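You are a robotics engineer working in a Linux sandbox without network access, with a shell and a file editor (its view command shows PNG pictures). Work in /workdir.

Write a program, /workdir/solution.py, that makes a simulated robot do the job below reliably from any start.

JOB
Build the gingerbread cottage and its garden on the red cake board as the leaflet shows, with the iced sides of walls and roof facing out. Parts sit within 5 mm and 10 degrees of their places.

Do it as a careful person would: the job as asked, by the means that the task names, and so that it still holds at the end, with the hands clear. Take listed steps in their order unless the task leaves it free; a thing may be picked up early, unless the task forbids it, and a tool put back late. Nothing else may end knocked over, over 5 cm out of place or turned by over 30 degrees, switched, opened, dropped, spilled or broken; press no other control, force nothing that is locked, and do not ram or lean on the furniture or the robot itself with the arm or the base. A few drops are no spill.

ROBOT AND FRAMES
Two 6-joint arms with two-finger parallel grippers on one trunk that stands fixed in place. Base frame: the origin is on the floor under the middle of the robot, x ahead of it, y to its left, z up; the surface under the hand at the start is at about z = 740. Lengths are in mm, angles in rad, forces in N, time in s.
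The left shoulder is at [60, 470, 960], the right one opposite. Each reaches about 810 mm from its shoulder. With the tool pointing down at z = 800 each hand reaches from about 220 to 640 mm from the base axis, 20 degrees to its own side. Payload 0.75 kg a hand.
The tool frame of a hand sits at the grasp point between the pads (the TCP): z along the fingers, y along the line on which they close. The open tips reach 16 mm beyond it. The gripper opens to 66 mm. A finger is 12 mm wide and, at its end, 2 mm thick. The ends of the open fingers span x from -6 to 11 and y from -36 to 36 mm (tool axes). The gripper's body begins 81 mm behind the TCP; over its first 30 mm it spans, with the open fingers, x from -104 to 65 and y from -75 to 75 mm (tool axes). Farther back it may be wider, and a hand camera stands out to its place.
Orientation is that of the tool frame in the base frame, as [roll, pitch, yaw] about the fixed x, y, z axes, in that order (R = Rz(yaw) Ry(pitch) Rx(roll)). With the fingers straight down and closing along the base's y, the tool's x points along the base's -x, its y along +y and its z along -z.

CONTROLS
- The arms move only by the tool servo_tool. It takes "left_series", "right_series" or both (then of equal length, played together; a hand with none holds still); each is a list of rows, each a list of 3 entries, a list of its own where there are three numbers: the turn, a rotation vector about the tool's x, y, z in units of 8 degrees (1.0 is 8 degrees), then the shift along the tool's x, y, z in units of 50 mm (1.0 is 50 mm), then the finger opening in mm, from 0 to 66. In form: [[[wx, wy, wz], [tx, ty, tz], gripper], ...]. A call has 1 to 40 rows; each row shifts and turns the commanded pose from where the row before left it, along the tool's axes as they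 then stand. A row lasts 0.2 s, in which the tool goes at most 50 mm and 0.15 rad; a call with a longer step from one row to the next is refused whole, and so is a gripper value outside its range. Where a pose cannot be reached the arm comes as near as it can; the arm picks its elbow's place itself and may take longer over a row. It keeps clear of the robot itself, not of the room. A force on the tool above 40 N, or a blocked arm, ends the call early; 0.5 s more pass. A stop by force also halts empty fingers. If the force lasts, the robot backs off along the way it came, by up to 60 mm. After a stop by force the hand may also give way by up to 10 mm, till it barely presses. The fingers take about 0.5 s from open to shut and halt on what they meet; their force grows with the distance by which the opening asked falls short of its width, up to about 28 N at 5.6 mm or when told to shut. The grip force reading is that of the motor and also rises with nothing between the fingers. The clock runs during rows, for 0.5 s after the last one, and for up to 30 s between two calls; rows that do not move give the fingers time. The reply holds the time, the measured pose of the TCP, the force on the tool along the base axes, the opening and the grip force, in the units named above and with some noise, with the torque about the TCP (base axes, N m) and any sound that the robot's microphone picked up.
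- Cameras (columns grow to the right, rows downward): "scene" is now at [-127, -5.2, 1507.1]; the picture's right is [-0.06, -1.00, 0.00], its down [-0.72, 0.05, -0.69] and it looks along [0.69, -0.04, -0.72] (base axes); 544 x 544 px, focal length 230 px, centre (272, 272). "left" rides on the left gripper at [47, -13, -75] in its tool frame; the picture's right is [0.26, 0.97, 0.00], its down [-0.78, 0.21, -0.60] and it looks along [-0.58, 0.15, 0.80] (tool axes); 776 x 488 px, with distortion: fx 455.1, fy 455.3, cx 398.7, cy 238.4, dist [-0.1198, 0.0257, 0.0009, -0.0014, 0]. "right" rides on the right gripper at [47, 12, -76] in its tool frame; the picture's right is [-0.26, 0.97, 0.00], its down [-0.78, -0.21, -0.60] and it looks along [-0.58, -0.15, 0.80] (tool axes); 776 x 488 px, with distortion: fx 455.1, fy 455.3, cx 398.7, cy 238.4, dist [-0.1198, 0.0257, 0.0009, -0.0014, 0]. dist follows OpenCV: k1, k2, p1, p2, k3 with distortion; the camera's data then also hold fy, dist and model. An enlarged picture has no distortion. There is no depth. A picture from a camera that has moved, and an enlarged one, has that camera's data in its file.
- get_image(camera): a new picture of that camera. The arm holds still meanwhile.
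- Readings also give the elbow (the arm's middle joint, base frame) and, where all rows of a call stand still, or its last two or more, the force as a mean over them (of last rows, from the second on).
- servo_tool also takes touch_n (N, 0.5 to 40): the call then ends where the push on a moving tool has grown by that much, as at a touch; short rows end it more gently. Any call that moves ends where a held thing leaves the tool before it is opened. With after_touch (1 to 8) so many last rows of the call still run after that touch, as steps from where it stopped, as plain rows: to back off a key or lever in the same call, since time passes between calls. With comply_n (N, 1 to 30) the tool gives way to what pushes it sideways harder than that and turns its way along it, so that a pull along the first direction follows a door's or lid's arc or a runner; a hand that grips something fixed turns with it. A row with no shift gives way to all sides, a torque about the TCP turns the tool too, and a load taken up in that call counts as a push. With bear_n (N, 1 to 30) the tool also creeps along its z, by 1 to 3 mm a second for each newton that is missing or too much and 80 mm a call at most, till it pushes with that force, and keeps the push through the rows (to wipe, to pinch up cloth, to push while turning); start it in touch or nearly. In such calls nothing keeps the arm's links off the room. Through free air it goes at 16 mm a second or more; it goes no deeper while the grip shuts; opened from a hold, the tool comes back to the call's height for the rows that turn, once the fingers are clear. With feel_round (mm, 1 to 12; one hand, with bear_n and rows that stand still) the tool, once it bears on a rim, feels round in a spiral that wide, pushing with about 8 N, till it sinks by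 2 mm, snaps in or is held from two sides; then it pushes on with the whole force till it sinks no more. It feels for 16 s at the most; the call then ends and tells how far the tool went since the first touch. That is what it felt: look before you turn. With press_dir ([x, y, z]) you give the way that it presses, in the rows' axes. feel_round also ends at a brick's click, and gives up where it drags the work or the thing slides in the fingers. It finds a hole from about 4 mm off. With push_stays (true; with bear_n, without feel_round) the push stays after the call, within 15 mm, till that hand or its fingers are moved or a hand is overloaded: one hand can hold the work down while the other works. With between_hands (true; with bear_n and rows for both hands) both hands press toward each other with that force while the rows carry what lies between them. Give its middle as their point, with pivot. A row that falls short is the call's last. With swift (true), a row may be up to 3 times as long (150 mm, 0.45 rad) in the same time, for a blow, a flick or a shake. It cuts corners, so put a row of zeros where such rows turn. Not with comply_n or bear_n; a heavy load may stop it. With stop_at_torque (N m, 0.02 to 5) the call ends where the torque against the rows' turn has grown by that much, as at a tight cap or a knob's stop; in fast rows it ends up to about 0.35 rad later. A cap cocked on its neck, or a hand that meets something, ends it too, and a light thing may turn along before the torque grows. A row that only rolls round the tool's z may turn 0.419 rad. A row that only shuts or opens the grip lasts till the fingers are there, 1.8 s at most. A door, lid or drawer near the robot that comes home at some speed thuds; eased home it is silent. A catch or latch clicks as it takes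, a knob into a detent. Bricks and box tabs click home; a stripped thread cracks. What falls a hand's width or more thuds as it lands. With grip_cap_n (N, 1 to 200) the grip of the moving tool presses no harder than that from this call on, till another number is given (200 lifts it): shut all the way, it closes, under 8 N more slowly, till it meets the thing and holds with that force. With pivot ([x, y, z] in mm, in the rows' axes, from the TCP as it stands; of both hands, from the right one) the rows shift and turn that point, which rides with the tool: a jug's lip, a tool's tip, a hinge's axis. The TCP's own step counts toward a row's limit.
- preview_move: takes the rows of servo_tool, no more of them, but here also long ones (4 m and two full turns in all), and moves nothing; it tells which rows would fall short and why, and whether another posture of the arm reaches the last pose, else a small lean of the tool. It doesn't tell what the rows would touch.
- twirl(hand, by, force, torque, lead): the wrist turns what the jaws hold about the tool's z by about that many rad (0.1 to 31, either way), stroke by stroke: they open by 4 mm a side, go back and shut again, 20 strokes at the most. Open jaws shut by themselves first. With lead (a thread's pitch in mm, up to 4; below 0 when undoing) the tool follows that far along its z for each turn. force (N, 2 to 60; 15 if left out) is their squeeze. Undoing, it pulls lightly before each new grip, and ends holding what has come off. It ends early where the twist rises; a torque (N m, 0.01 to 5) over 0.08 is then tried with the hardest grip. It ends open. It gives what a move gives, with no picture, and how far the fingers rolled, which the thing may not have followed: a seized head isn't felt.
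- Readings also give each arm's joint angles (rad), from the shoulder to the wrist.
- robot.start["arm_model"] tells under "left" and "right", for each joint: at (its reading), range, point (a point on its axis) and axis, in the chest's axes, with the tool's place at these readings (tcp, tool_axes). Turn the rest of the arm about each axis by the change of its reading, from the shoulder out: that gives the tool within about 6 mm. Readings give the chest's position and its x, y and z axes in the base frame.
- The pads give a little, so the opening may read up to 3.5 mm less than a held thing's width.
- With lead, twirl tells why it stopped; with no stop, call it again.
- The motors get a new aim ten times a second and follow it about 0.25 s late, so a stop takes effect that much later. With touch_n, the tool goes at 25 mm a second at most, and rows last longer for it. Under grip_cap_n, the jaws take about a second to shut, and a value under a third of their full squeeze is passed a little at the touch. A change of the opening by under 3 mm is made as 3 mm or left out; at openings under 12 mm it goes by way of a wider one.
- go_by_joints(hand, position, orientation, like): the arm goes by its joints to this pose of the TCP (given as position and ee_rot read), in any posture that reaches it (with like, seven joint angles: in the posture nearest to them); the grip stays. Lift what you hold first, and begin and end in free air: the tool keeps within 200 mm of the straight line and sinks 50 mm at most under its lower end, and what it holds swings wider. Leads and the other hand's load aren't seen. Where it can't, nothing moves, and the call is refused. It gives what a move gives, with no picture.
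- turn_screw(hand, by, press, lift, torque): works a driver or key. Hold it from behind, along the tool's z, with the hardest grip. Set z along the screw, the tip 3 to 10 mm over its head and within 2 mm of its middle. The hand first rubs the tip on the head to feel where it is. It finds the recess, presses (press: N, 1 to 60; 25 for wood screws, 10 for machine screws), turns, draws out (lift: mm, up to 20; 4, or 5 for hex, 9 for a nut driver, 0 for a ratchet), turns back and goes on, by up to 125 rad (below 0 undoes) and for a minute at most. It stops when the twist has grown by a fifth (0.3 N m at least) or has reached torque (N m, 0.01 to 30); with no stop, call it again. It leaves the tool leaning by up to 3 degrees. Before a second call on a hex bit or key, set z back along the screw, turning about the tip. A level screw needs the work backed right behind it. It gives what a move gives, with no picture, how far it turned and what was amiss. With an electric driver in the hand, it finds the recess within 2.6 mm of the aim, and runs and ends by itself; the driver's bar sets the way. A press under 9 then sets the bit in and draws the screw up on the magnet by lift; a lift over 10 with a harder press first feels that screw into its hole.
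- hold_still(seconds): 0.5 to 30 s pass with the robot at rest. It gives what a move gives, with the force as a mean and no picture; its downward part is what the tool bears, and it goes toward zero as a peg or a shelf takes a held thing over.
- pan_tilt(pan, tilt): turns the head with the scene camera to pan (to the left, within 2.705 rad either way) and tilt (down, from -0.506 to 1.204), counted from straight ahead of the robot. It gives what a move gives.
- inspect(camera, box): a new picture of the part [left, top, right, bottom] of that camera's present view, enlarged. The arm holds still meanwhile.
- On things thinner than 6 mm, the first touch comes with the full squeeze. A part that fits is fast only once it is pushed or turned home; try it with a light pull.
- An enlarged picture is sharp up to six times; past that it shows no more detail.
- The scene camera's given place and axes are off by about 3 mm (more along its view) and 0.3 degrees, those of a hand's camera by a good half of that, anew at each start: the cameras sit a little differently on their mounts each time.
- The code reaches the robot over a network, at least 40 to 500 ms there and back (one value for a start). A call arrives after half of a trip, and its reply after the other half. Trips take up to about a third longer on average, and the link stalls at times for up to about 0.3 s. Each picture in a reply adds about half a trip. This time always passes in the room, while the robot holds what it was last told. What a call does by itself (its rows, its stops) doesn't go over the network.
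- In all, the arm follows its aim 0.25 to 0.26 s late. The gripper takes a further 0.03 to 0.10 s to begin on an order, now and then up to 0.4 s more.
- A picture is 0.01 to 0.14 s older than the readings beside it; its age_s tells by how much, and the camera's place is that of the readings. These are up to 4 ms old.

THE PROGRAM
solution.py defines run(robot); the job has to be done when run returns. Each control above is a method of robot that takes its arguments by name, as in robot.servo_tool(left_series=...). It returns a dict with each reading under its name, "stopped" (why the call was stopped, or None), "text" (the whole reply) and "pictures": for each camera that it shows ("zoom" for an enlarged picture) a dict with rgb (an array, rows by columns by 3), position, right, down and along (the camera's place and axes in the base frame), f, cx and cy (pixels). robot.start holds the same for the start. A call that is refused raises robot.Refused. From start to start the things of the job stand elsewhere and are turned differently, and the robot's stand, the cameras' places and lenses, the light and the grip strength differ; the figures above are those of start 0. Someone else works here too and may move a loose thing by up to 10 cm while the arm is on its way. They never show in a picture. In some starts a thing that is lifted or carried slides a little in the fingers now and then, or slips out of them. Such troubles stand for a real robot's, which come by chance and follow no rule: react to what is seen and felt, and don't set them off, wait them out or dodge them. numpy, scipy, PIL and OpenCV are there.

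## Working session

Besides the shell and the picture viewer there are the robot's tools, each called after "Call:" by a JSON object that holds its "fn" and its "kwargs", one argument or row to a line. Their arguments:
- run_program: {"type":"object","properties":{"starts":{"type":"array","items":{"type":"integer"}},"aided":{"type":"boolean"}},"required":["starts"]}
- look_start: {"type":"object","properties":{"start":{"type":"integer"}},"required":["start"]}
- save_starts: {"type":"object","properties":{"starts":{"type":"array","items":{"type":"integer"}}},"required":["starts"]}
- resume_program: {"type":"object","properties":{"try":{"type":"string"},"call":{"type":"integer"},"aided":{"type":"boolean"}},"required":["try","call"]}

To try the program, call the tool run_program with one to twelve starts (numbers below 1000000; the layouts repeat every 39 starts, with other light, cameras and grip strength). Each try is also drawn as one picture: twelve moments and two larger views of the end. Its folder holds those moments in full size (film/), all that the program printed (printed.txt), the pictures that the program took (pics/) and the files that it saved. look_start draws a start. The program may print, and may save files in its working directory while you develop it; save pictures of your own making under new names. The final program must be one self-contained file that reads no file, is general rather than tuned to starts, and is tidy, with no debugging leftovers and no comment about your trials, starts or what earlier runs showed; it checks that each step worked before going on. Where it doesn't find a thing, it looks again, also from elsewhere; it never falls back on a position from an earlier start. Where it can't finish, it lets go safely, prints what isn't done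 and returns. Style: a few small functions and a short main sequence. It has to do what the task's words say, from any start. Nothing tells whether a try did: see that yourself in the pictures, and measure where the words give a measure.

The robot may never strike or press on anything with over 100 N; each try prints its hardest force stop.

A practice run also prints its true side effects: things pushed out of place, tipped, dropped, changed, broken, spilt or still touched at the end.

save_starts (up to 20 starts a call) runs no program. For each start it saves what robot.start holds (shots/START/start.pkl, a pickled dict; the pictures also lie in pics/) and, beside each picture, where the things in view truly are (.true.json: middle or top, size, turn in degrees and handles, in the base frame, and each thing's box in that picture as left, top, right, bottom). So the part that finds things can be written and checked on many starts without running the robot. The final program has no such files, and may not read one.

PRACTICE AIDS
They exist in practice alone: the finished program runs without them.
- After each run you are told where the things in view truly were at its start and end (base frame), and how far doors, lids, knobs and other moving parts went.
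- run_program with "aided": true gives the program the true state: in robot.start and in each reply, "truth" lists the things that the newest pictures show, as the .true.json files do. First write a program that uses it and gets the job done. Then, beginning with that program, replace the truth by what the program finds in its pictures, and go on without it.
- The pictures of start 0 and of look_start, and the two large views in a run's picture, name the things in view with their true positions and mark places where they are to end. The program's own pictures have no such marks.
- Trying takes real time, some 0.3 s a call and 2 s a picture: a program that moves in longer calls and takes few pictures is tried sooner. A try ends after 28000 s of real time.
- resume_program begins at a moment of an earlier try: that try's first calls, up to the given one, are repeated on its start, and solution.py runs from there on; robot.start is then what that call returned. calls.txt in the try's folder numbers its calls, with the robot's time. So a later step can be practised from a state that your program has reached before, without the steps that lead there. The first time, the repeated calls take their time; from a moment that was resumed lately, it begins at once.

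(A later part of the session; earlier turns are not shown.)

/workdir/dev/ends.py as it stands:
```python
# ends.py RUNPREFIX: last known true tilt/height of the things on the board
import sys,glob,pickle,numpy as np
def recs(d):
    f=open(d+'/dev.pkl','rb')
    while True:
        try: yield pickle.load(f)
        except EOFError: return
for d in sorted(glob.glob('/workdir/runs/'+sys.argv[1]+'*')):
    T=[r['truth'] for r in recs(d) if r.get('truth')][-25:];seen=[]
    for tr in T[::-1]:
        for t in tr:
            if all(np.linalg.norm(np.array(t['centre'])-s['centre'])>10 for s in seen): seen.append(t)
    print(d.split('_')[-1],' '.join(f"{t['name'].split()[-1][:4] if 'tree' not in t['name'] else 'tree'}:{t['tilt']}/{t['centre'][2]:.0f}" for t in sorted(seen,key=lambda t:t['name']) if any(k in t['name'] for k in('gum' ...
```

Call:
{"fn": "run_program", "kwargs": {
  "starts": [119,139,148,142,130,135,140,144,145,152,129,123],
  "aided": true
}}

```text
start 119: the program ran to its end; ended at 2217 s after 1524 calls; force stops 0; side effects: none; picture: runs/025_start119/film.png
truly, at the start (base frame, mm): gingerbread side wall middle [344.0, 174.0, 785.0], turned -87.0 degrees; gingerbread side wall middle [398.0, 177.0, 785.0], turned -87.0 degrees; gingerbread door gable middle [559.0, 187.0, 807.0], turned -87.0 degrees; gingerbread window gable middle [613.0, 190.0, 807.0], turned -87.0 degrees; sugar door middle [362.0, 285.0, 773.0], turned 3.0 degrees; gingerbread roof panel middle [451.0, 180.0, 798.0], turned -87.0 degrees; gingerbread roof panel middle [505.0, 184.0, 798.0], turned -87.0 degrees; gingerbread chimney middle [437.0, 290.0, 771.0], turned -87.0 degrees; tree cookie middle [538.0, -300.0, 788.0], turned -89.0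 degrees; tree cookie middle [540.0, -375.0, 788.0], turned -89.0 degrees; tree cookie middle [541.0, -450.0, 788.0], turned -89.0 degrees; lollipop middle [503.0, -302.0, 759.0], turned 148.0 degrees; lollipop middle [496.0, -375.0, 759.0], turned 146.0 degrees; gingerbread fence middle [408.0, -328.0, 770.0], turned -89.0 degrees; gingerbread fence middle [411.0, -428.0, 770.0], turned -89.0 degrees; gumdrop middle [365.0, -323.0, 762.0], turned -48.0 degrees
truly, at the end (base frame, mm): gingerbread side wall middle [498.0, -23.0, 785.0], turned -179.0 degrees; gingerbread side wall middle [500.0, -113.0, 785.0], turned 1.0 degrees; gingerbread door gable middle [455.0, -69.0, 807.0], turned -89.0 degrees; gingerbread window gable middle [544.0, -67.0, 807.0], turned 91.0 degrees; sugar door middle [430.0, -88.0, 773.0], turned 1.0 degrees; gingerbread roof panel middle [497.0, -30.0, 834.0], turned -179.0 degrees; gingerbread roof panel middle [500.0, -106.0, 834.0], turned 1.0 degrees; gingerbread chimney middle [499.0, -68.0, 875.0], turned -89.0 degrees; tree cookie middle [540.0, -176.0, 788.0], turned -89.0 degrees; tree cookie middle [467.0, 39.0, 788.0], turned -89.0 degrees; tree cookie middle [538.0, 40.0, 788.0], turned -89.0 degrees; lollipop middle [409.0, -164.0, 783.0], turned -110.0 degrees; lollipop middle [406.0, 25.0, 783.0], turned 135.0 degrees; gingerbread fence middle [352.0, -167.0, 770.0], turned -89.0 degrees; gingerbread fence middle [350.0, 27.0, 770.0], turned -89.0 degrees; gumdrop middle [393.0, -99.0, 762.0], turned 166.0 degrees
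All parts are in their places.

start 139: the program ran to its end; ended at 2770 s after 1638 calls; force stops 0; side effects: none; picture: runs/025_start139/film.png
truly, at the start (base frame, mm): gingerbread side wall middle [340.0, 180.0, 785.0], turned -90.0 degrees; gingerbread side wall middle [394.0, 180.0, 785.0], turned -90.0 degrees; gingerbread door gable middle [556.0, 180.0, 807.0], turned -90.0 degrees; gingerbread window gable middle [610.0, 180.0, 807.0], turned -90.0 degrees; sugar door middle [365.0, 290.0, 773.0], turned 0.0 degrees; gingerbread roof panel middle [448.0, 180.0, 798.0], turned -90.0 degrees; gingerbread roof panel middle [502.0, 180.0, 798.0], turned -90.0 degrees; gingerbread chimney middle [440.0, 290.0, 771.0], turned -90.0 degrees; tree cookie middle [559.0, -307.0, 788.0], turned -93.0 degrees; tree cookie middle [555.0, -382.0, 788.0], turned -93.0 degrees; tree cookie middle [552.0, -457.0, 788.0], turned -93.0 degrees; lollipop middle [354.0, -263.0, 757.0], turned 172.0 degrees; lollipop middle [409.0, -483.0, 759.0], turned 1.0 degrees; gingerbread fence middle [428.0, -326.0, 770.0], turned -93.0 degrees; gingerbread fence middle [423.0, -426.0, 770.0], turned -93.0 degrees; gumdrop middle [453.0, -328.0, 762.0], turned 86.0 degrees
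truly, at the end (base frame, mm): gingerbread side wall middle [494.0, -33.0, 785.0], turned 178.0 degrees; gingerbread side wall middle [492.0, -123.0, 785.0], turned -1.0 degrees; gingerbread door gable middle [448.0, -76.0, 807.0], turned -91.0 degrees; gingerbread window gable middle [538.0, -79.0, 807.0], turned 89.0 degrees; sugar door middle [423.0, -96.0, 773.0], turned -1.0 degrees; gingerbread roof panel middle [494.0, -39.0, 834.0], turned 178.0 degrees; gingerbread roof panel middle [492.0, -115.0, 834.0], turned -2.0 degrees; gingerbread chimney middle [494.0, -77.0, 875.0], turned -92.0 degrees; tree cookie middle [530.0, -187.0, 788.0], turned -92.0 degrees; tree cookie middle [464.0, 29.0, 788.0], turned -92.0 degrees; tree cookie middle [535.0, 28.0, 788.0], turned -92.0 degrees; lollipop middle [399.0, -172.0, 783.0], turned 91.0 degrees; gingerbread fence middle [343.0, -173.0, 770.0], turned 89.0 degrees; gingerbread fence middle [346.0, 21.0, 770.0], turned 89.0 degrees; gumdrop middle [385.0, -106.0, 762.0], turned -70.0 degrees; gumdrop middle [386.0, -46.0, 762.0], turned -159.0 degrees
Setback: the yellow gumdrop is not where it was thought to be.
All parts are in their places.

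start 148: the program ran to its end; ended at 2117 s after 1474 calls; force stops 0; side effects: none; picture: runs/025_start148/film.png
truly, at the start (base frame, mm): gingerbread side wall middle [343.0, 125.0, 785.0], turned -92.0 degrees; gingerbread side wall middle [397.0, 123.0, 785.0], turned -92.0 degrees; gingerbread door gable middle [559.0, 117.0, 807.0], turned -92.0 degrees; gingerbread window gable middle [613.0, 115.0, 807.0], turned -92.0 degrees; sugar door middle [372.0, 234.0, 773.0], turned -2.0 degrees; gingerbread roof panel middle [451.0, 121.0, 798.0], turned -92.0 degrees; gingerbread roof panel middle [505.0, 119.0, 798.0], turned -92.0 degrees; gingerbread chimney middle [447.0, 231.0, 771.0], turned -92.0 degrees; tree cookie middle [523.0, -354.0, 788.0], turned -86.0 degrees; tree cookie middle [529.0, -429.0, 788.0], turned -86.0 degrees; tree cookie middle [535.0, -503.0, 788.0], turned -86.0 degrees; lollipop middle [490.0, -368.0, 759.0], turned -150.0 degrees; lollipop middle [581.0, -447.0, 759.0], turned -158.0 degrees; gingerbread fence middle [396.0, -389.0, 770.0], turned -86.0 degrees; gingerbread fence middle [403.0, -488.0, 770.0], turned -86.0 degrees; gumdrop middle [331.0, -275.0, 749.0], turned -176.0 degrees
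truly, at the end (base frame, mm): gingerbread side wall middle [493.0, -80.0, 785.0], turned 178.0 degrees; gingerbread side wall middle [491.0, -169.0, 785.0], turned -2.0 degrees; gingerbread door gable middle [447.0, -123.0, 807.0], turned -92.0 degrees; gingerbread window gable middle [537.0, -125.0, 807.0], turned 88.0 degrees; sugar door middle [423.0, -141.0, 773.0], turned -2.0 degrees; gingerbread roof panel middle [494.0, -86.0, 834.0], turned 178.0 degrees; gingerbread roof panel middle [491.0, -162.0, 834.0], turned -2.0 degrees; gingerbread chimney middle [492.0, -124.0, 875.0], turned -92.0 degrees; tree cookie middle [529.0, -234.0, 788.0], turned -92.0 degrees; tree cookie middle [466.0, -15.0, 788.0], turned -91.0 degrees; tree cookie middle [536.0, -18.0, 788.0], turned -92.0 degrees; lollipop middle [403.0, -25.0, 783.0], turned 107.0 degrees; lollipop middle [397.0, -215.0, 783.0], turned -117.0 degrees; gingerbread fence middle [342.0, -217.0, 770.0], turned 88.0 degrees; gingerbread fence middle [347.0, -23.0, 770.0], turned -92.0 degrees; gumdrop middle [386.0, -92.0, 762.0], turned -143.0 degrees
All parts are in their places.

start 142: the program ran to its end; ended at 2619 s after 1895 calls; force stops 0; side effects: none; picture: runs/025_start142/film.png
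truly, at the start (base frame, mm): gingerbread side wall middle [390.0, 130.0, 785.0], turned -90.0 degrees; gingerbread side wall middle [444.0, 130.0, 785.0], turned -90.0 degrees; gingerbread door gable middle [606.0, 130.0, 807.0], turned -90.0 degrees; gingerbread window gable middle [660.0, 130.0, 807.0], turned -90.0 degrees; sugar door middle [415.0, 240.0, 773.0], turned 0.0 degrees; gingerbread roof panel middle [498.0, 130.0, 798.0], turned -90.0 degrees; gingerbread roof panel middle [552.0, 130.0, 798.0], turned -90.0 degrees; gingerbread chimney middle [490.0, 240.0, 771.0], turned -90.0 degrees; tree cookie middle [595.0, -350.0, 788.0], turned -90.0 degrees; tree cookie middle [595.0, -425.0, 788.0], turned -90.0 degrees; tree cookie middle [595.0, -500.0, 788.0], turned -90.0 degrees; lollipop middle [393.0, -335.0, 761.0], turned -149.0 degrees; lollipop middle [495.0, -476.0, 759.0], turned -1.0 degrees; gingerbread fence middle [465.0, -375.0, 770.0], turned -90.0 degrees; gingerbread fence middle [465.0, -475.0, 770.0], turned -90.0 degrees; gumdrop middle [499.0, -299.0, 749.0], turned 0.0 degrees
truly, at the end (base frame, mm): gingerbread side wall middle [549.0, -71.0, 785.0], turned -179.0 degrees; gingerbread side wall middle [552.0, -161.0, 785.0], turned 1.0 degrees; gingerbread door gable middle [506.0, -116.0, 807.0], turned -88.0 degrees; gingerbread window gable middle [596.0, -115.0, 807.0], turned 92.0 degrees; sugar door middle [482.0, -137.0, 773.0], turned 1.0 degrees; gingerbread roof panel middle [552.0, -78.0, 834.0], turned -179.0 degrees; gingerbread roof panel middle [555.0, -154.0, 835.0], turned 1.0 degrees; gingerbread chimney middle [554.0, -116.0, 875.0], turned -89.0 degrees; tree cookie middle [592.0, -224.0, 788.0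], turned -89.0 degrees; tree cookie middle [517.0, -9.0, 788.0], turned -88.0 degrees; tree cookie middle [586.0, -7.0, 788.0], turned -89.0 degrees; lollipop middle [460.0, -214.0, 783.0], turned -149.0 degrees; gingerbread fence middle [404.0, -216.0, 770.0], turned -90.0 degrees; gingerbread fence middle [399.0, -23.0, 770.0], turned -89.0 degrees; gumdrop middle [442.0, -88.0, 762.0], turned -26.0 degrees; gumdrop middle [444.0, -148.0, 762.0], turned 155.0 degrees
Setback: the yellow gumdrop has caught on its way in.
Setback: the yellow gumdrop has caught on its way in.
Setback: the yellow gumdrop has caught on its way in.
All parts are in their places.

start 130: the program ran to its end; ended at 2212 s after 1265 calls; force stops 0; side effects: none; picture: runs/025_start130/film.png
truly, at the start (base frame, mm): gingerbread side wall middle [301.0, 174.0, 785.0], turned -90.0 degrees; gingerbread side wall middle [355.0, 174.0, 785.0], turned -90.0 degrees; gingerbread door gable middle [517.0, 174.0, 807.0], turned -90.0 degrees; gingerbread window gable middle [571.0, 174.0, 807.0], turned -90.0 degrees; sugar door middle [326.0, 284.0, 773.0], turned 0.0 degrees; gingerbread roof panel middle [409.0, 174.0, 798.0], turned -90.0 degrees; gingerbread roof panel middle [463.0, 174.0, 798.0], turned -90.0 degrees; gingerbread chimney middle [401.0, 284.0, 771.0], turned -90.0 degrees; tree cookie middle [495.0, -300.0, 788.0], turned -90.0 degrees; tree cookie middle [495.0, -375.0, 788.0], turned -90.0 degrees; tree cookie middle [495.0, -450.0, 788.0], turned -90.0 degrees; lollipop middle [461.0, -296.0, 759.0], turned 152.0 degrees; lollipop middle [397.0, -429.0, 759.0], turned -3.0 degrees; gingerbread fence middle [365.0, -325.0, 770.0],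 turned -90.0 degrees; gingerbread fence middle [365.0, -425.0, 770.0], turned -90.0 degrees; gumdrop middle [277.0, -343.0, 762.0], turned 155.0 degrees
truly, at the end (base frame, mm): gingerbread side wall middle [480.0, -40.0, 785.0], turned 180.0 degrees; gingerbread side wall middle [480.0, -129.0, 785.0], turned 0.0 degrees; gingerbread door gable middle [435.0, -85.0, 807.0], turned -90.0 degrees; gingerbread window gable middle [525.0, -85.0, 807.0], turned 90.0 degrees; sugar door middle [411.0, -104.0, 773.0], turned -180.0 degrees; gingerbread roof panel middle [481.0, -47.0, 834.0], turned 180.0 degrees; gingerbread roof panel middle [481.0, -123.0, 834.0], turned 0.0 degrees; gingerbread chimney middle [482.0, -85.0, 875.0], turned -90.0 degrees; tree cookie middle [521.0, -193.0, 788.0], turned -90.0 degrees; tree cookie middle [450.0, 23.0, 788.0], turned 90.0 degrees; tree cookie middle [520.0, 23.0, 788.0], turned -91.0 degrees; lollipop middle [388.0, -180.0, 783.0], turned -107.0 degrees; lollipop middle [388.0, 10.0, 783.0], turned 117.0 degrees; gingerbread fence middle [333.0, -182.0, 770.0], turned 90.0 degrees; gingerbread fence middle [333.0, 12.0, 770.0], turned 90.0 degrees; gumdrop middle [373.0, -54.0, 762.0], turned 25.0 degrees
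All parts are in their places.

start 135: the program ran to its end; ended at 2005 s after 1314 calls; force stops 0; side effects: none; picture: runs/025_start135/film.png
truly, at the start (base frame, mm): gingerbread side wall middle [291.0, 134.0, 785.0], turned -87.0 degrees; gingerbread side wall middle [345.0, 137.0, 785.0], turned -87.0 degrees; gingerbread door gable middle [507.0, 147.0, 807.0], turned -87.0 degrees; gingerbread window gable middle [561.0, 150.0, 807.0], turned -87.0 degrees; sugar door middle [310.0, 245.0, 773.0], turned 3.0 degrees; gingerbread roof panel middle [399.0, 140.0, 798.0], turned -87.0 degrees; gingerbread roof panel middle [453.0, 144.0, 798.0], turned -87.0 degrees; gingerbread chimney middle [385.0, 250.0, 771.0], turned -87.0 degrees; tree cookie middle [480.0, -345.0, 788.0], turned -93.0 degrees; tree cookie middle [476.0, -420.0, 788.0], turned -93.0 degrees; tree cookie middle [472.0, -495.0, 788.0], turned -93.0 degrees; lollipop middle [435.0, -325.0, 759.0], turned 169.0 degrees; lollipop middle [398.0, -405.0, 759.0], turned 81.0 degrees; gingerbread fence middle [349.0, -363.0, 770.0], turned -93.0 degrees; gingerbread fence middle [344.0, -463.0, 770.0], turned -93.0 degrees; gumdrop middle [322.0, -332.0, 762.0], turned -179.0 degrees
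truly, at the end (base frame, mm): gingerbread side wall middle [482.0, -90.0, 785.0], turned -180.0 degrees; gingerbread side wall middle [481.0, -180.0, 785.0], turned 0.0 degrees; gingerbread door gable middle [437.0, -135.0, 807.0], turned -90.0 degrees; gingerbread window gable middle [528.0, -135.0, 807.0], turned 90.0 degrees; sugar door middle [412.0, -153.0, 773.0], turned 0.0 degrees; gingerbread roof panel middle [483.0, -97.0, 834.0], turned 180.0 degrees; gingerbread roof panel middle [483.0, -173.0, 834.0], turned 0.0 degrees; gingerbread chimney middle [485.0, -135.0, 875.0], turned -90.0 degrees; tree cookie middle [521.0, -243.0, 788.0], turned -91.0 degrees; tree cookie middle [452.0, -27.0, 788.0], turned -90.0 degrees; tree cookie middle [522.0, -27.0, 788.0], turned -90.0 degrees; lollipop middle [388.0, -40.0, 783.0], turned 78.0 degrees; lollipop middle [389.0, -229.0, 783.0], turned -135.0 degrees; gingerbread fence middle [332.0, -232.0, 770.0], turned -90.0 degrees; gingerbread fence middle [333.0, -37.0, 770.0], turned 89.0 degrees; gumdrop middle [374.0, -164.0, 762.0], turned 8.0 degrees
Setback: the right arm fell short.
All parts are in their places.

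start 140: the program ran to its end; ended at 2197 s after 1427 calls; force stops 0; side effects: none; picture: runs/025_start140/film.png
truly, at the start (base frame, mm): gingerbread side wall middle [392.0, 179.0, 785.0], turned -90.0 degrees; gingerbread side wall middle [446.0, 179.0, 785.0], turned -90.0 degrees; gingerbread door gable middle [608.0, 180.0, 807.0], turned -90.0 degrees; gingerbread window gable middle [662.0, 180.0, 807.0], turned -90.0 degrees; sugar door middle [417.0, 289.0, 773.0], turned 0.0 degrees; gingerbread roof panel middle [500.0, 179.0, 798.0], turned -90.0 degrees; gingerbread roof panel middle [554.0, 180.0, 798.0], turned -90.0 degrees; gingerbread chimney middle [492.0, 289.0, 771.0], turned -90.0 degrees; tree cookie middle [595.0, -300.0, 788.0], turned -90.0 degrees; tree cookie middle [595.0, -375.0, 788.0], turned -90.0 degrees; tree cookie middle [595.0, -450.0, 788.0], turned -90.0 degrees; lollipop middle [551.0, -281.0, 759.0], turned -71.0 degrees; lollipop middle [470.0, -477.0, 759.0], turned -93.0 degrees; gingerbread fence middle [465.0, -325.0, 770.0], turned -90.0 degrees; gingerbread fence middle [465.0, -425.0, 770.0], turned -90.0 degrees; gumdrop middle [421.0, -304.0, 762.0], turned 38.0 degrees
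truly, at the end (base frame, mm): gingerbread side wall middle [555.0, -21.0, 785.0], turned -179.0 degrees; gingerbread side wall middle [557.0, -112.0, 785.0], turned 1.0 degrees; gingerbread door gable middle [511.0, -68.0, 807.0], turned -89.0 degrees; gingerbread window gable middle [601.0, -66.0, 807.0], turned 91.0 degrees; sugar door middle [488.0, -87.0, 773.0], turned -179.0 degrees; gingerbread roof panel middle [555.0, -29.0, 835.0], turned -179.0 degrees; gingerbread roof panel middle [558.0, -105.0, 834.0], turned 1.0 degrees; gingerbread chimney middle [556.0, -67.0, 876.0], turned -89.0 degrees; tree cookie middle [599.0, -173.0, 788.0], turned -89.0 degrees; tree cookie middle [524.0, 42.0, 788.0], turned -89.0 degrees; tree cookie middle [594.0, 43.0, 788.0], turned -89.0 degrees; lollipop middle [469.0, -163.0, 783.0], turned 64.0 degrees; lollipop middle [462.0, 27.0, 783.0], turned 110.0 degrees; gingerbread fence middle [411.0, -167.0, 770.0], turned 91.0 degrees; gingerbread fence middle [406.0, 27.0, 770.0], turned -89.0 degrees; gumdrop middle [449.0, -39.0, 762.0], turned -103.0 degrees
All parts are in their places.

start 144: the program ran to its end; ended at 2018 s after 1341 calls; force stops 0; side effects: none; picture: runs/025_start144/film.png
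truly, at the start (base frame, mm): gingerbread side wall middle [342.0, 343.0, 785.0], turned -92.0 degrees; gingerbread side wall middle [396.0, 341.0, 785.0], turned -92.0 degrees; gingerbread door gable middle [557.0, 335.0, 807.0], turned -92.0 degrees; gingerbread window gable middle [611.0, 333.0, 807.0], turned -92.0 degrees; sugar door middle [371.0, 452.0, 773.0], turned -2.0 degrees; gingerbread roof panel middle [450.0, 339.0, 798.0], turned -92.0 degrees; gingerbread roof panel middle [504.0, 337.0, 798.0], turned -92.0 degrees; gingerbread chimney middle [446.0, 450.0, 771.0], turned -92.0 degrees; tree cookie middle [535.0, -158.0, 788.0], turned -88.0 degrees; tree cookie middle [537.0, -233.0, 788.0], turned -88.0 degrees; tree cookie middle [539.0, -308.0, 788.0], turned -88.0 degrees; lollipop middle [422.0, -118.0, 754.0], turned -57.0 degrees; lollipop middle [500.0, -277.0, 759.0], turned -47.0 degrees; gingerbread fence middle [406.0, -186.0, 770.0], turned -88.0 degrees; gingerbread fence middle [409.0, -286.0, 770.0], turned -88.0 degrees; gumdrop middle [461.0, -134.0, 762.0], turned 145.0 degrees
truly, at the end (base frame, mm): gingerbread side wall middle [499.0, 92.0, 785.0], turned -180.0 degrees; gingerbread side wall middle [498.0, 2.0, 785.0], turned -1.0 degrees; gingerbread door gable middle [454.0, 46.0, 807.0], turned -91.0 degrees; gingerbread window gable middle [543.0, 47.0, 807.0], turned 89.0 degrees; sugar door middle [429.0, 29.0, 773.0], turned 179.0 degrees; gingerbread roof panel middle [500.0, 84.0, 834.0], turned -180.0 degrees; gingerbread roof panel middle [498.0, 8.0, 834.0], turned 0.0 degrees; gingerbread chimney middle [499.0, 46.0, 875.0], turned 90.0 degrees; tree cookie middle [536.0, -61.0, 788.0], turned -91.0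 degrees; tree cookie middle [470.0, 155.0, 788.0], turned -92.0 degrees; tree cookie middle [540.0, 154.0, 788.0], turned -91.0 degrees; lollipop middle [408.0, 143.0, 783.0], turned 92.0 degrees; lollipop middle [405.0, -48.0, 783.0], turned 109.0 degrees; gingerbread fence middle [349.0, -47.0, 770.0], turned -91.0 degrees; gingerbread fence middle [352.0, 146.0, 770.0], turned -91.0 degrees; gumdrop middle [391.0, 78.0, 762.0], turned 30.0 degrees
All parts are in their places.

start 145: the program ran to its end; ended at 2394 s after 1294 calls; force stops 0; side effects: none; picture: runs/025_start145/film.png
truly, at the start (base frame, mm): gingerbread side wall middle [290.0, 280.0, 785.0], turned -90.0 degrees; gingerbread side wall middle [344.0, 280.0, 785.0], turned -90.0 degrees; gingerbread door gable middle [506.0, 280.0, 807.0], turned -90.0 degrees; gingerbread window gable middle [560.0, 280.0, 807.0], turned -90.0 degrees; sugar door middle [315.0, 390.0, 773.0], turned 0.0 degrees; gingerbread roof panel middle [398.0, 280.0, 798.0], turned -90.0 degrees; gingerbread roof panel middle [452.0, 280.0, 798.0], turned -90.0 degrees; gingerbread chimney middle [390.0, 390.0, 771.0], turned -90.0 degrees; tree cookie middle [495.0, -200.0, 788.0], turned -90.0 degrees; tree cookie middle [495.0, -275.0, 788.0], turned -90.0 degrees; tree cookie middle [495.0, -350.0, 788.0], turned -90.0 degrees; lollipop middle [278.0, -155.0, 747.0], turned 148.0 degrees; lollipop middle [533.0, -302.0, 759.0], turned -165.0 degrees; gingerbread fence middle [365.0, -225.0, 770.0], turned -90.0 degrees; gingerbread fence middle [365.0, -325.0, 770.0], turned -90.0 degrees; gumdrop middle [463.0, -165.0, 762.0], turned 53.0 degrees
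truly, at the end (base frame, mm): gingerbread side wall middle [481.0, 60.0, 785.0], turned -179.0 degrees; gingerbread side wall middle [481.0, -30.0, 785.0], turned 1.0 degrees; gingerbread door gable middle [436.0, 14.0, 807.0], turned -90.0 degrees; gingerbread window gable middle [526.0, 15.0, 807.0], turned 91.0 degrees; sugar door middle [412.0, -5.0, 773.0], turned -180.0 degrees; gingerbread roof panel middle [481.0, 52.0, 834.0], turned -179.0 degrees; gingerbread roof panel middle [481.0, -24.0, 834.0], turned 1.0 degrees; gingerbread chimney middle [482.0, 14.0, 875.0], turned 91.0 degrees; tree cookie middle [521.0, -93.0, 788.0], turned -91.0 degrees; tree cookie middle [450.0, 122.0, 788.0], turned -91.0 degrees; tree cookie middle [521.0, 122.0, 788.0], turned -89.0 degrees; lollipop middle [389.0, -80.0, 783.0], turned -137.0 degrees; gingerbread fence middle [333.0, -83.0, 770.0], turned -90.0 degrees; gingerbread fence middle [333.0, 112.0, 770.0], turned -90.0 degrees; gumdrop middle [374.0, -16.0, 762.0], turned -92.0 degrees; gumdrop middle [373.0, 45.0, 762.0], turned -50.0 degrees
Setback: the yellow gumdrop is not where it was thought to be.
All parts are in their places.

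start 152: the program ran to its end; ended at 2531 s after 1414 calls; force stops 0; side effects: none; picture: runs/025_start152/film.png
truly, at the start (base frame, mm): gingerbread side wall middle [301.0, 186.0, 785.0], turned -89.0 degrees; gingerbread side wall middle [355.0, 187.0, 785.0], turned -89.0 degrees; gingerbread door gable middle [517.0, 189.0, 807.0], turned -89.0 degrees; gingerbread window gable middle [571.0, 189.0, 807.0], turned -89.0 degrees; sugar door middle [325.0, 296.0, 773.0], turned 1.0 degrees; gingerbread roof panel middle [409.0, 187.0, 798.0], turned -89.0 degrees; gingerbread roof panel middle [463.0, 188.0, 798.0], turned -89.0 degrees; gingerbread chimney middle [400.0, 297.0, 771.0], turned -89.0 degrees; tree cookie middle [495.0, -300.0, 788.0], turned -90.0 degrees; tree cookie middle [495.0, -375.0, 788.0], turned -90.0 degrees; tree cookie middle [495.0, -450.0, 788.0], turned -90.0 degrees; lollipop middle [405.0, -297.0, 759.0], turned 128.0 degrees; lollipop middle [442.0, -452.0, 759.0], turned 158.0 degrees; gingerbread fence middle [365.0, -325.0, 770.0], turned -90.0 degrees; gingerbread fence middle [365.0, -425.0, 770.0], turned -90.0 degrees; gumdrop middle [334.0, -274.0, 762.0], turned 148.0 degrees
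truly, at the end (base frame, mm): gingerbread side wall middle [481.0, -40.0, 785.0], turned 180.0 degrees; gingerbread side wall middle [481.0, -130.0, 785.0], turned 0.0 degrees; gingerbread door gable middle [436.0, -85.0, 807.0], turned -90.0 degrees; gingerbread window gable middle [526.0, -85.0, 807.0], turned 90.0 degrees; sugar door middle [412.0, -103.0, 773.0], turned 0.0 degrees; gingerbread roof panel middle [482.0, -47.0, 835.0], turned -180.0 degrees; gingerbread roof panel middle [482.0, -123.0, 834.0], turned 0.0 degrees; gingerbread chimney middle [481.0, -85.0, 876.0], turned -90.0 degrees; tree cookie middle [521.0, -192.0, 788.0], turned -90.0 degrees; tree cookie middle [451.0, 24.0, 788.0], turned 90.0 degrees; tree cookie middle [521.0, 23.0, 788.0], turned -90.0 degrees; lollipop middle [389.0, 10.0, 783.0], turned 107.0 degrees; lollipop middle [389.0, -179.0, 783.0], turned -131.0 degrees; gingerbread fence middle [333.0, -181.0, 770.0], turned 90.0 degrees; gingerbread fence middle [333.0, 13.0, 770.0], turned 90.0 degrees; gumdrop middle [374.0, -55.0, 762.0], turned -11.0 degrees
Setback: the yellow gumdrop is not to be found.
All parts are in their places.

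start 129: the program ran to its end; ended at 2151 s after 1330 calls; force stops 0; side effects: none; picture: runs/025_start129/film.png
truly, at the start (base frame, mm): gingerbread side wall middle [292.0, 281.0, 785.0], turned -84.0 degrees; gingerbread side wall middle [346.0, 286.0, 785.0], turned -84.0 degrees; gingerbread door gable middle [507.0, 303.0, 807.0], turned -84.0 degrees; gingerbread window gable middle [561.0, 309.0, 807.0], turned -84.0 degrees; sugar door middle [306.0, 393.0, 773.0], turned 6.0 degrees; gingerbread roof panel middle [400.0, 292.0, 798.0], turned -84.0 degrees; gingerbread roof panel middle [454.0, 298.0, 798.0], turned -84.0 degrees; gingerbread chimney middle [381.0, 401.0, 771.0], turned -84.0 degrees; tree cookie middle [495.0, -200.0, 788.0], turned -90.0 degrees; tree cookie middle [495.0, -275.0, 788.0], turned -90.0 degrees; tree cookie middle [495.0, -350.0, 788.0], turned -90.0 degrees; lollipop middle [406.0, -172.0, 759.0], turned 99.0 degrees; lollipop middle [542.0, -369.0, 759.0], turned -3.0 degrees; gingerbread fence middle [365.0, -225.0, 770.0], turned -90.0 degrees; gingerbread fence middle [365.0, -325.0, 770.0], turned -90.0 degrees; gumdrop middle [435.0, -244.0, 762.0], turned 103.0 degrees
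truly, at the end (base frame, mm): gingerbread side wall middle [480.0, 62.0, 785.0], turned 180.0 degrees; gingerbread side wall middle [479.0, -27.0, 785.0], turned 0.0 degrees; gingerbread door gable middle [434.0, 18.0, 807.0], turned -90.0 degrees; gingerbread window gable middle [525.0, 18.0, 807.0], turned 89.0 degrees; sugar door middle [410.0, -1.0, 773.0], turned 180.0 degrees; gingerbread roof panel middle [480.0, 56.0, 834.0], turned 180.0 degrees; gingerbread roof panel middle [478.0, -20.0, 835.0], turned 0.0 degrees; gingerbread chimney middle [479.0, 17.0, 875.0], turned 90.0 degrees; tree cookie middle [518.0, -91.0, 788.0], turned -91.0 degrees; tree cookie middle [450.0, 126.0, 788.0], turned -91.0 degrees; tree cookie middle [520.0, 125.0, 788.0], turned -89.0 degrees; lollipop middle [387.0, -76.0, 783.0], turned 107.0 degrees; lollipop middle [389.0, 114.0, 783.0], turned 114.0 degrees; gingerbread fence middle [331.0, -78.0, 770.0], turned -90.0 degrees; gingerbread fence middle [333.0, 116.0, 770.0], turned -90.0 degrees; gumdrop middle [373.0, 48.0, 762.0], turned -5.0 degrees
All parts are in their places.

start 123: the program ran to its end; ended at 2346 s after 1297 calls; force stops 0; side effects: none; picture: runs/025_start123/film.png
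truly, at the start (base frame, mm): gingerbread side wall middle [340.0, 130.0, 785.0], turned -90.0 degrees; gingerbread side wall middle [394.0, 130.0, 785.0], turned -90.0 degrees; gingerbread door gable middle [556.0, 130.0, 807.0], turned -90.0 degrees; gingerbread window gable middle [610.0, 130.0, 807.0], turned -90.0 degrees; sugar door middle [365.0, 240.0, 773.0], turned 0.0 degrees; gingerbread roof panel middle [448.0, 130.0, 798.0], turned -90.0 degrees; gingerbread roof panel middle [502.0, 130.0, 798.0], turned -90.0 degrees; gingerbread chimney middle [440.0, 240.0, 771.0], turned -90.0 degrees; tree cookie middle [519.0, -341.0, 788.0], turned -87.0 degrees; tree cookie middle [523.0, -416.0, 788.0], turned -87.0 degrees; tree cookie middle [526.0, -491.0, 788.0], turned -87.0 degrees; lollipop middle [466.0, -374.0, 759.0], turned -49.0 degrees; lollipop middle [583.0, -451.0, 759.0], turned 22.0 degrees; gingerbread fence middle [390.0, -372.0, 770.0], turned -87.0 degrees; gingerbread fence middle [395.0, -472.0, 770.0], turned -87.0 degrees; gumdrop middle [448.0, -320.0, 762.0], turned 2.0 degrees
truly, at the end (base frame, mm): gingerbread side wall middle [489.0, -80.0, 785.0], turned 179.0 degrees; gingerbread side wall middle [487.0, -169.0, 785.0], turned -1.0 degrees; gingerbread door gable middle [443.0, -125.0, 807.0], turned -91.0 degrees; gingerbread window gable middle [533.0, -126.0, 807.0], turned 89.0 degrees; sugar door middle [418.0, -142.0, 773.0], turned -1.0 degrees; gingerbread roof panel middle [488.0, -87.0, 834.0], turned 179.0 degrees; gingerbread roof panel middle [487.0, -163.0, 834.0], turned -1.0 degrees; gingerbread chimney middle [487.0, -125.0, 875.0], turned -91.0 degrees; tree cookie middle [526.0, -233.0, 788.0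], turned -91.0 degrees; tree cookie middle [459.0, -16.0, 788.0], turned -91.0 degrees; tree cookie middle [529.0, -17.0, 788.0], turned -91.0 degrees; lollipop middle [397.0, -28.0, 783.0], turned 118.0 degrees; lollipop middle [394.0, -218.0, 783.0], turned 69.0 degrees; gingerbread fence middle [338.0, -219.0, 770.0], turned 88.0 degrees; gingerbread fence middle [342.0, -25.0, 770.0], turned -90.0 degrees; gumdrop middle [380.0, -153.0, 762.0], turned -166.0 degrees
All parts are in their places.
```

```bash
cd /workdir; cat dev/endpics.py; python dev/ends.py 025; python dev/endpics.py 025; ls runs/025_start119 runs/025_start119/film
```

```text
# endpics.py RUNPREFIX [half]: the board in the last head picture that shows it, for each start
import sys;sys.path.insert(0,'/workdir/dev')
from rec import *
ims=[];labs=[];half=float(sys.argv[2]) if len(sys.argv)>2 else 70
for d in sorted(glob.glob(f'/workdir/runs/{sys.argv[1]}_*')):
    R=Run(d.split('/')[-1]+'/') if False else None
    import os
    fs=sorted(glob.glob(d+'/pics/*_zoom.png'),key=lambda f:int(f.split('/')[-1].split('_')[0]))
    fs=[f for f in fs[-6:] if cv2.imread(f).shape[1]==544][-1:]
    for f in fs:
        im=cv2.imread(f);ims.append(im[92:452,92:452]);labs.append(d.split('_')[-1])
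montage(ims,4,'/workdir/tmp/a.png',labs)
start119 chim:0/875 fenc:0/770 fenc:0/770 gumd:0/762 loll:0/783 loll:0/783 door:0/773 tree:0/788 tree:0/788 tree:0/788
start123 chim:0/875 fenc:0/770 fenc:0/770 gumd:0/762 loll:0/783 loll:0/783 door:0/773 tree:0/788 tree:0/788 tree:0/788
start129 chim:0/875 fenc:0/770 fenc:0/770 gumd:0/762 loll:0/783 loll:0/783 door:0/773 tree:0/788 tree:0/788 tree:0/788
start130 chim:0/875 fenc:0/770 fenc:0/770 gumd:0/762 loll:0/783 loll:0/783 door:0/773 tree:0/788 tree:0/788 tree:0/788
start135 chim:0/875 fenc:0/770 fenc:0/770 gumd:0/762 loll:3/783 loll:0/783 door:0/773 tree:0/788 tree:0/788 tree:0/788
start139 chim:0/875 fenc:0/770 fenc:0/770 gumd:0/762 loll:0/783 loll:0/783 door:0/773 tree:0/788 tree:0/788 tree:0/788 tree:1/804 tree:1/829
start140 chim:0/876 fenc:0/770 fenc:0/770 gumd:0/762 loll:4/783 loll:0/783 door:0/773 tree:0/788 tree:0/788 tree:0/788
start142 chim:0/875 fenc:0/770 fenc:0/770 gumd:0/762 loll:3/783 loll:0/783 door:0/773 tree:0/788 tree:0/788 tree:0/788
start144 chim:0/875 fenc:0/770 fenc:0/770 gumd:0/762 loll:0/783 loll:3/783 door:0/773 tree:0/788 tree:0/788 tree:0/788
start145 chim:0/875 fenc:0/770 fenc:0/770 gumd:0/762 loll:0/783 loll:0/783 door:0/773 tree:0/788 tree:0/788 tree:0/788
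start148 chim:0/875 fenc:0/770 fenc:0/770 gumd:0/762 loll:4/783 loll:4/783 door:0/773 tree:0/788 tree:0/788 tree:0/788
start152 chim:0/876 fenc:0/770 fenc:0/770 gumd:0/762 loll:0/783 loll:0/783 door:0/773 tree:0/788 tree:0/788 tree:0/788
runs/025_start119:
calls.txt
dev.log
dev.pkl
film
film.png
pics
printed.txt
solution.py
start.pkl

runs/025_start119/film:
00_0s.png
01_53s.png
02_143s.png
03_228s.png
04_353s.png
05_495s.png
06_778s.png
07_1072s.png
08_1321s.png
09_1551s.png
10_1922s.png
11_2217s.png
```

View /workdir/tmp/a.png

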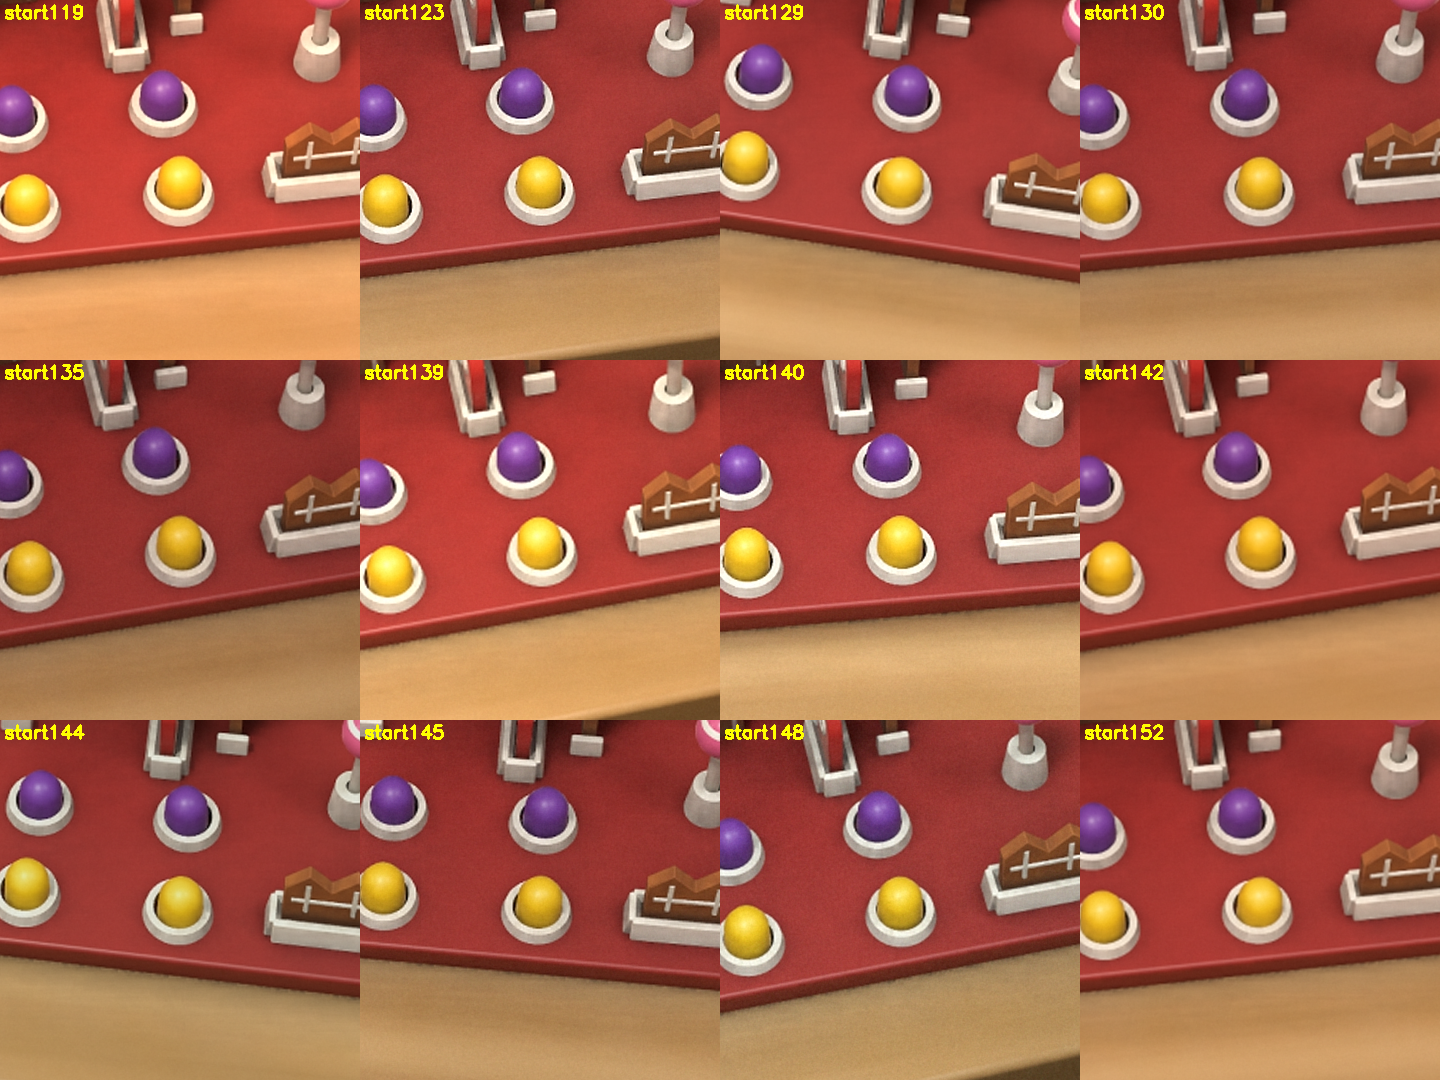

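View /workdir/runs/025_start142/film.png

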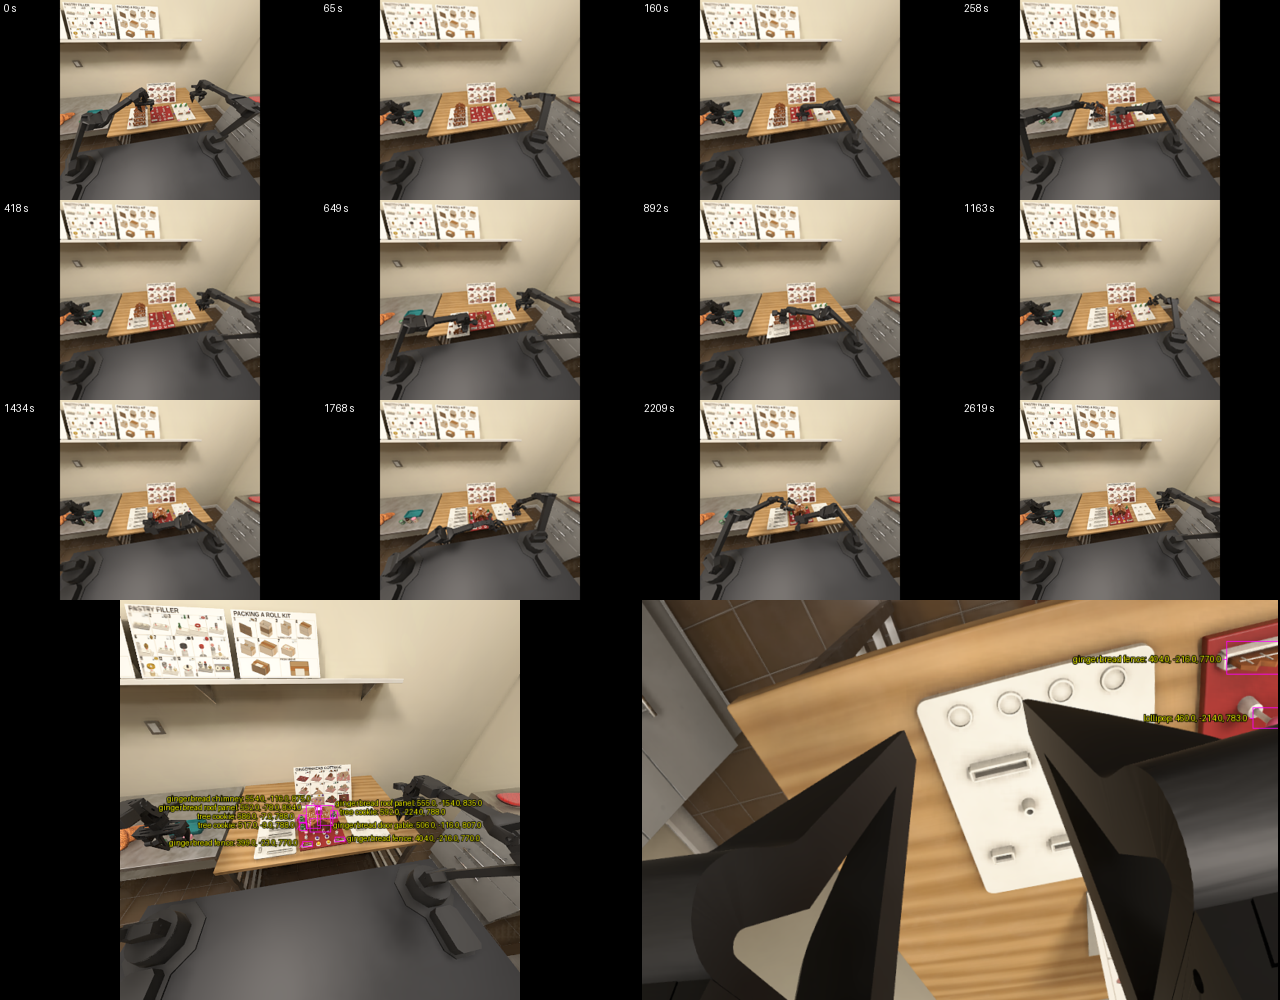

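```bash
cd /workdir; grep -n "SETBACK\|!!\|relaxed\|set_down\|stir" runs/025*/dev.log | sed 's/runs.025_//; s/dev.log//' | cut -c1-190
```

```text
start123/:167:[204 452s] !! ["left hand out of reach, approached as far as the arm can: row 33 (row 33: the arm would meet the robot's body; short by 13.0 mm and 0.087 rad)"]
start123/:703:[911 1694s] stir right
start135/:674:[902 1405s] stir right
start135/:682:[912 1420s] !! ["right hand out of reach, approached as far as the arm can: row 10 (row 10: the arm would meet the robot's body; short by 5.0 mm and 0.0 rad)"]
start135/:683:[912 1420s] SETBACK let_go the right arm fell short
start135/:684:[912 1420s] SETBACK ease_in the right arm fell short
start135/:685:[912 1420s] SETBACK the right arm fell short
start139/:912:[1196 2076s] stir right
start139/:915:[1200 2082s] stir right
start139/:1169:[1497 2557s] SETBACK pick_up the yellow gumdrop is not where it was thought to be
start139/:1170:[1497 2557s] SETBACK the yellow gumdrop is not where it was thought to be
start140/:733:[944 1494s] stir right
start140/:736:[948 1501s] stir right
start142/:1245:[1587 2219s] SETBACK ease_in the yellow gumdrop has caught on its way in
start142/:1246:[1587 2219s] SETBACK the yellow gumdrop has caught on its way in
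start142/:1341:[1709 2375s] SETBACK ease_in the yellow gumdrop has caught on its way in
start142/:1342:[1709 2375s] SETBACK the yellow gumdrop has caught on its way in
start142/:1402:[1792 2465s] SETBACK ease_in the yellow gumdrop has caught on its way in
start142/:1403:[1792 2465s] SETBACK the yellow gumdrop has caught on its way in
start145/:939:[1158 2153s] SETBACK pick_up the yellow gumdrop is not where it was thought to be
start145/:940:[1158 2153s] SETBACK the yellow gumdrop is not where it was thought to be
start148/:564:[736 1117s] relaxed (1.5,)
start152/:64:[73 202s] SETBACK the yellow gumdrop is not to be found
```

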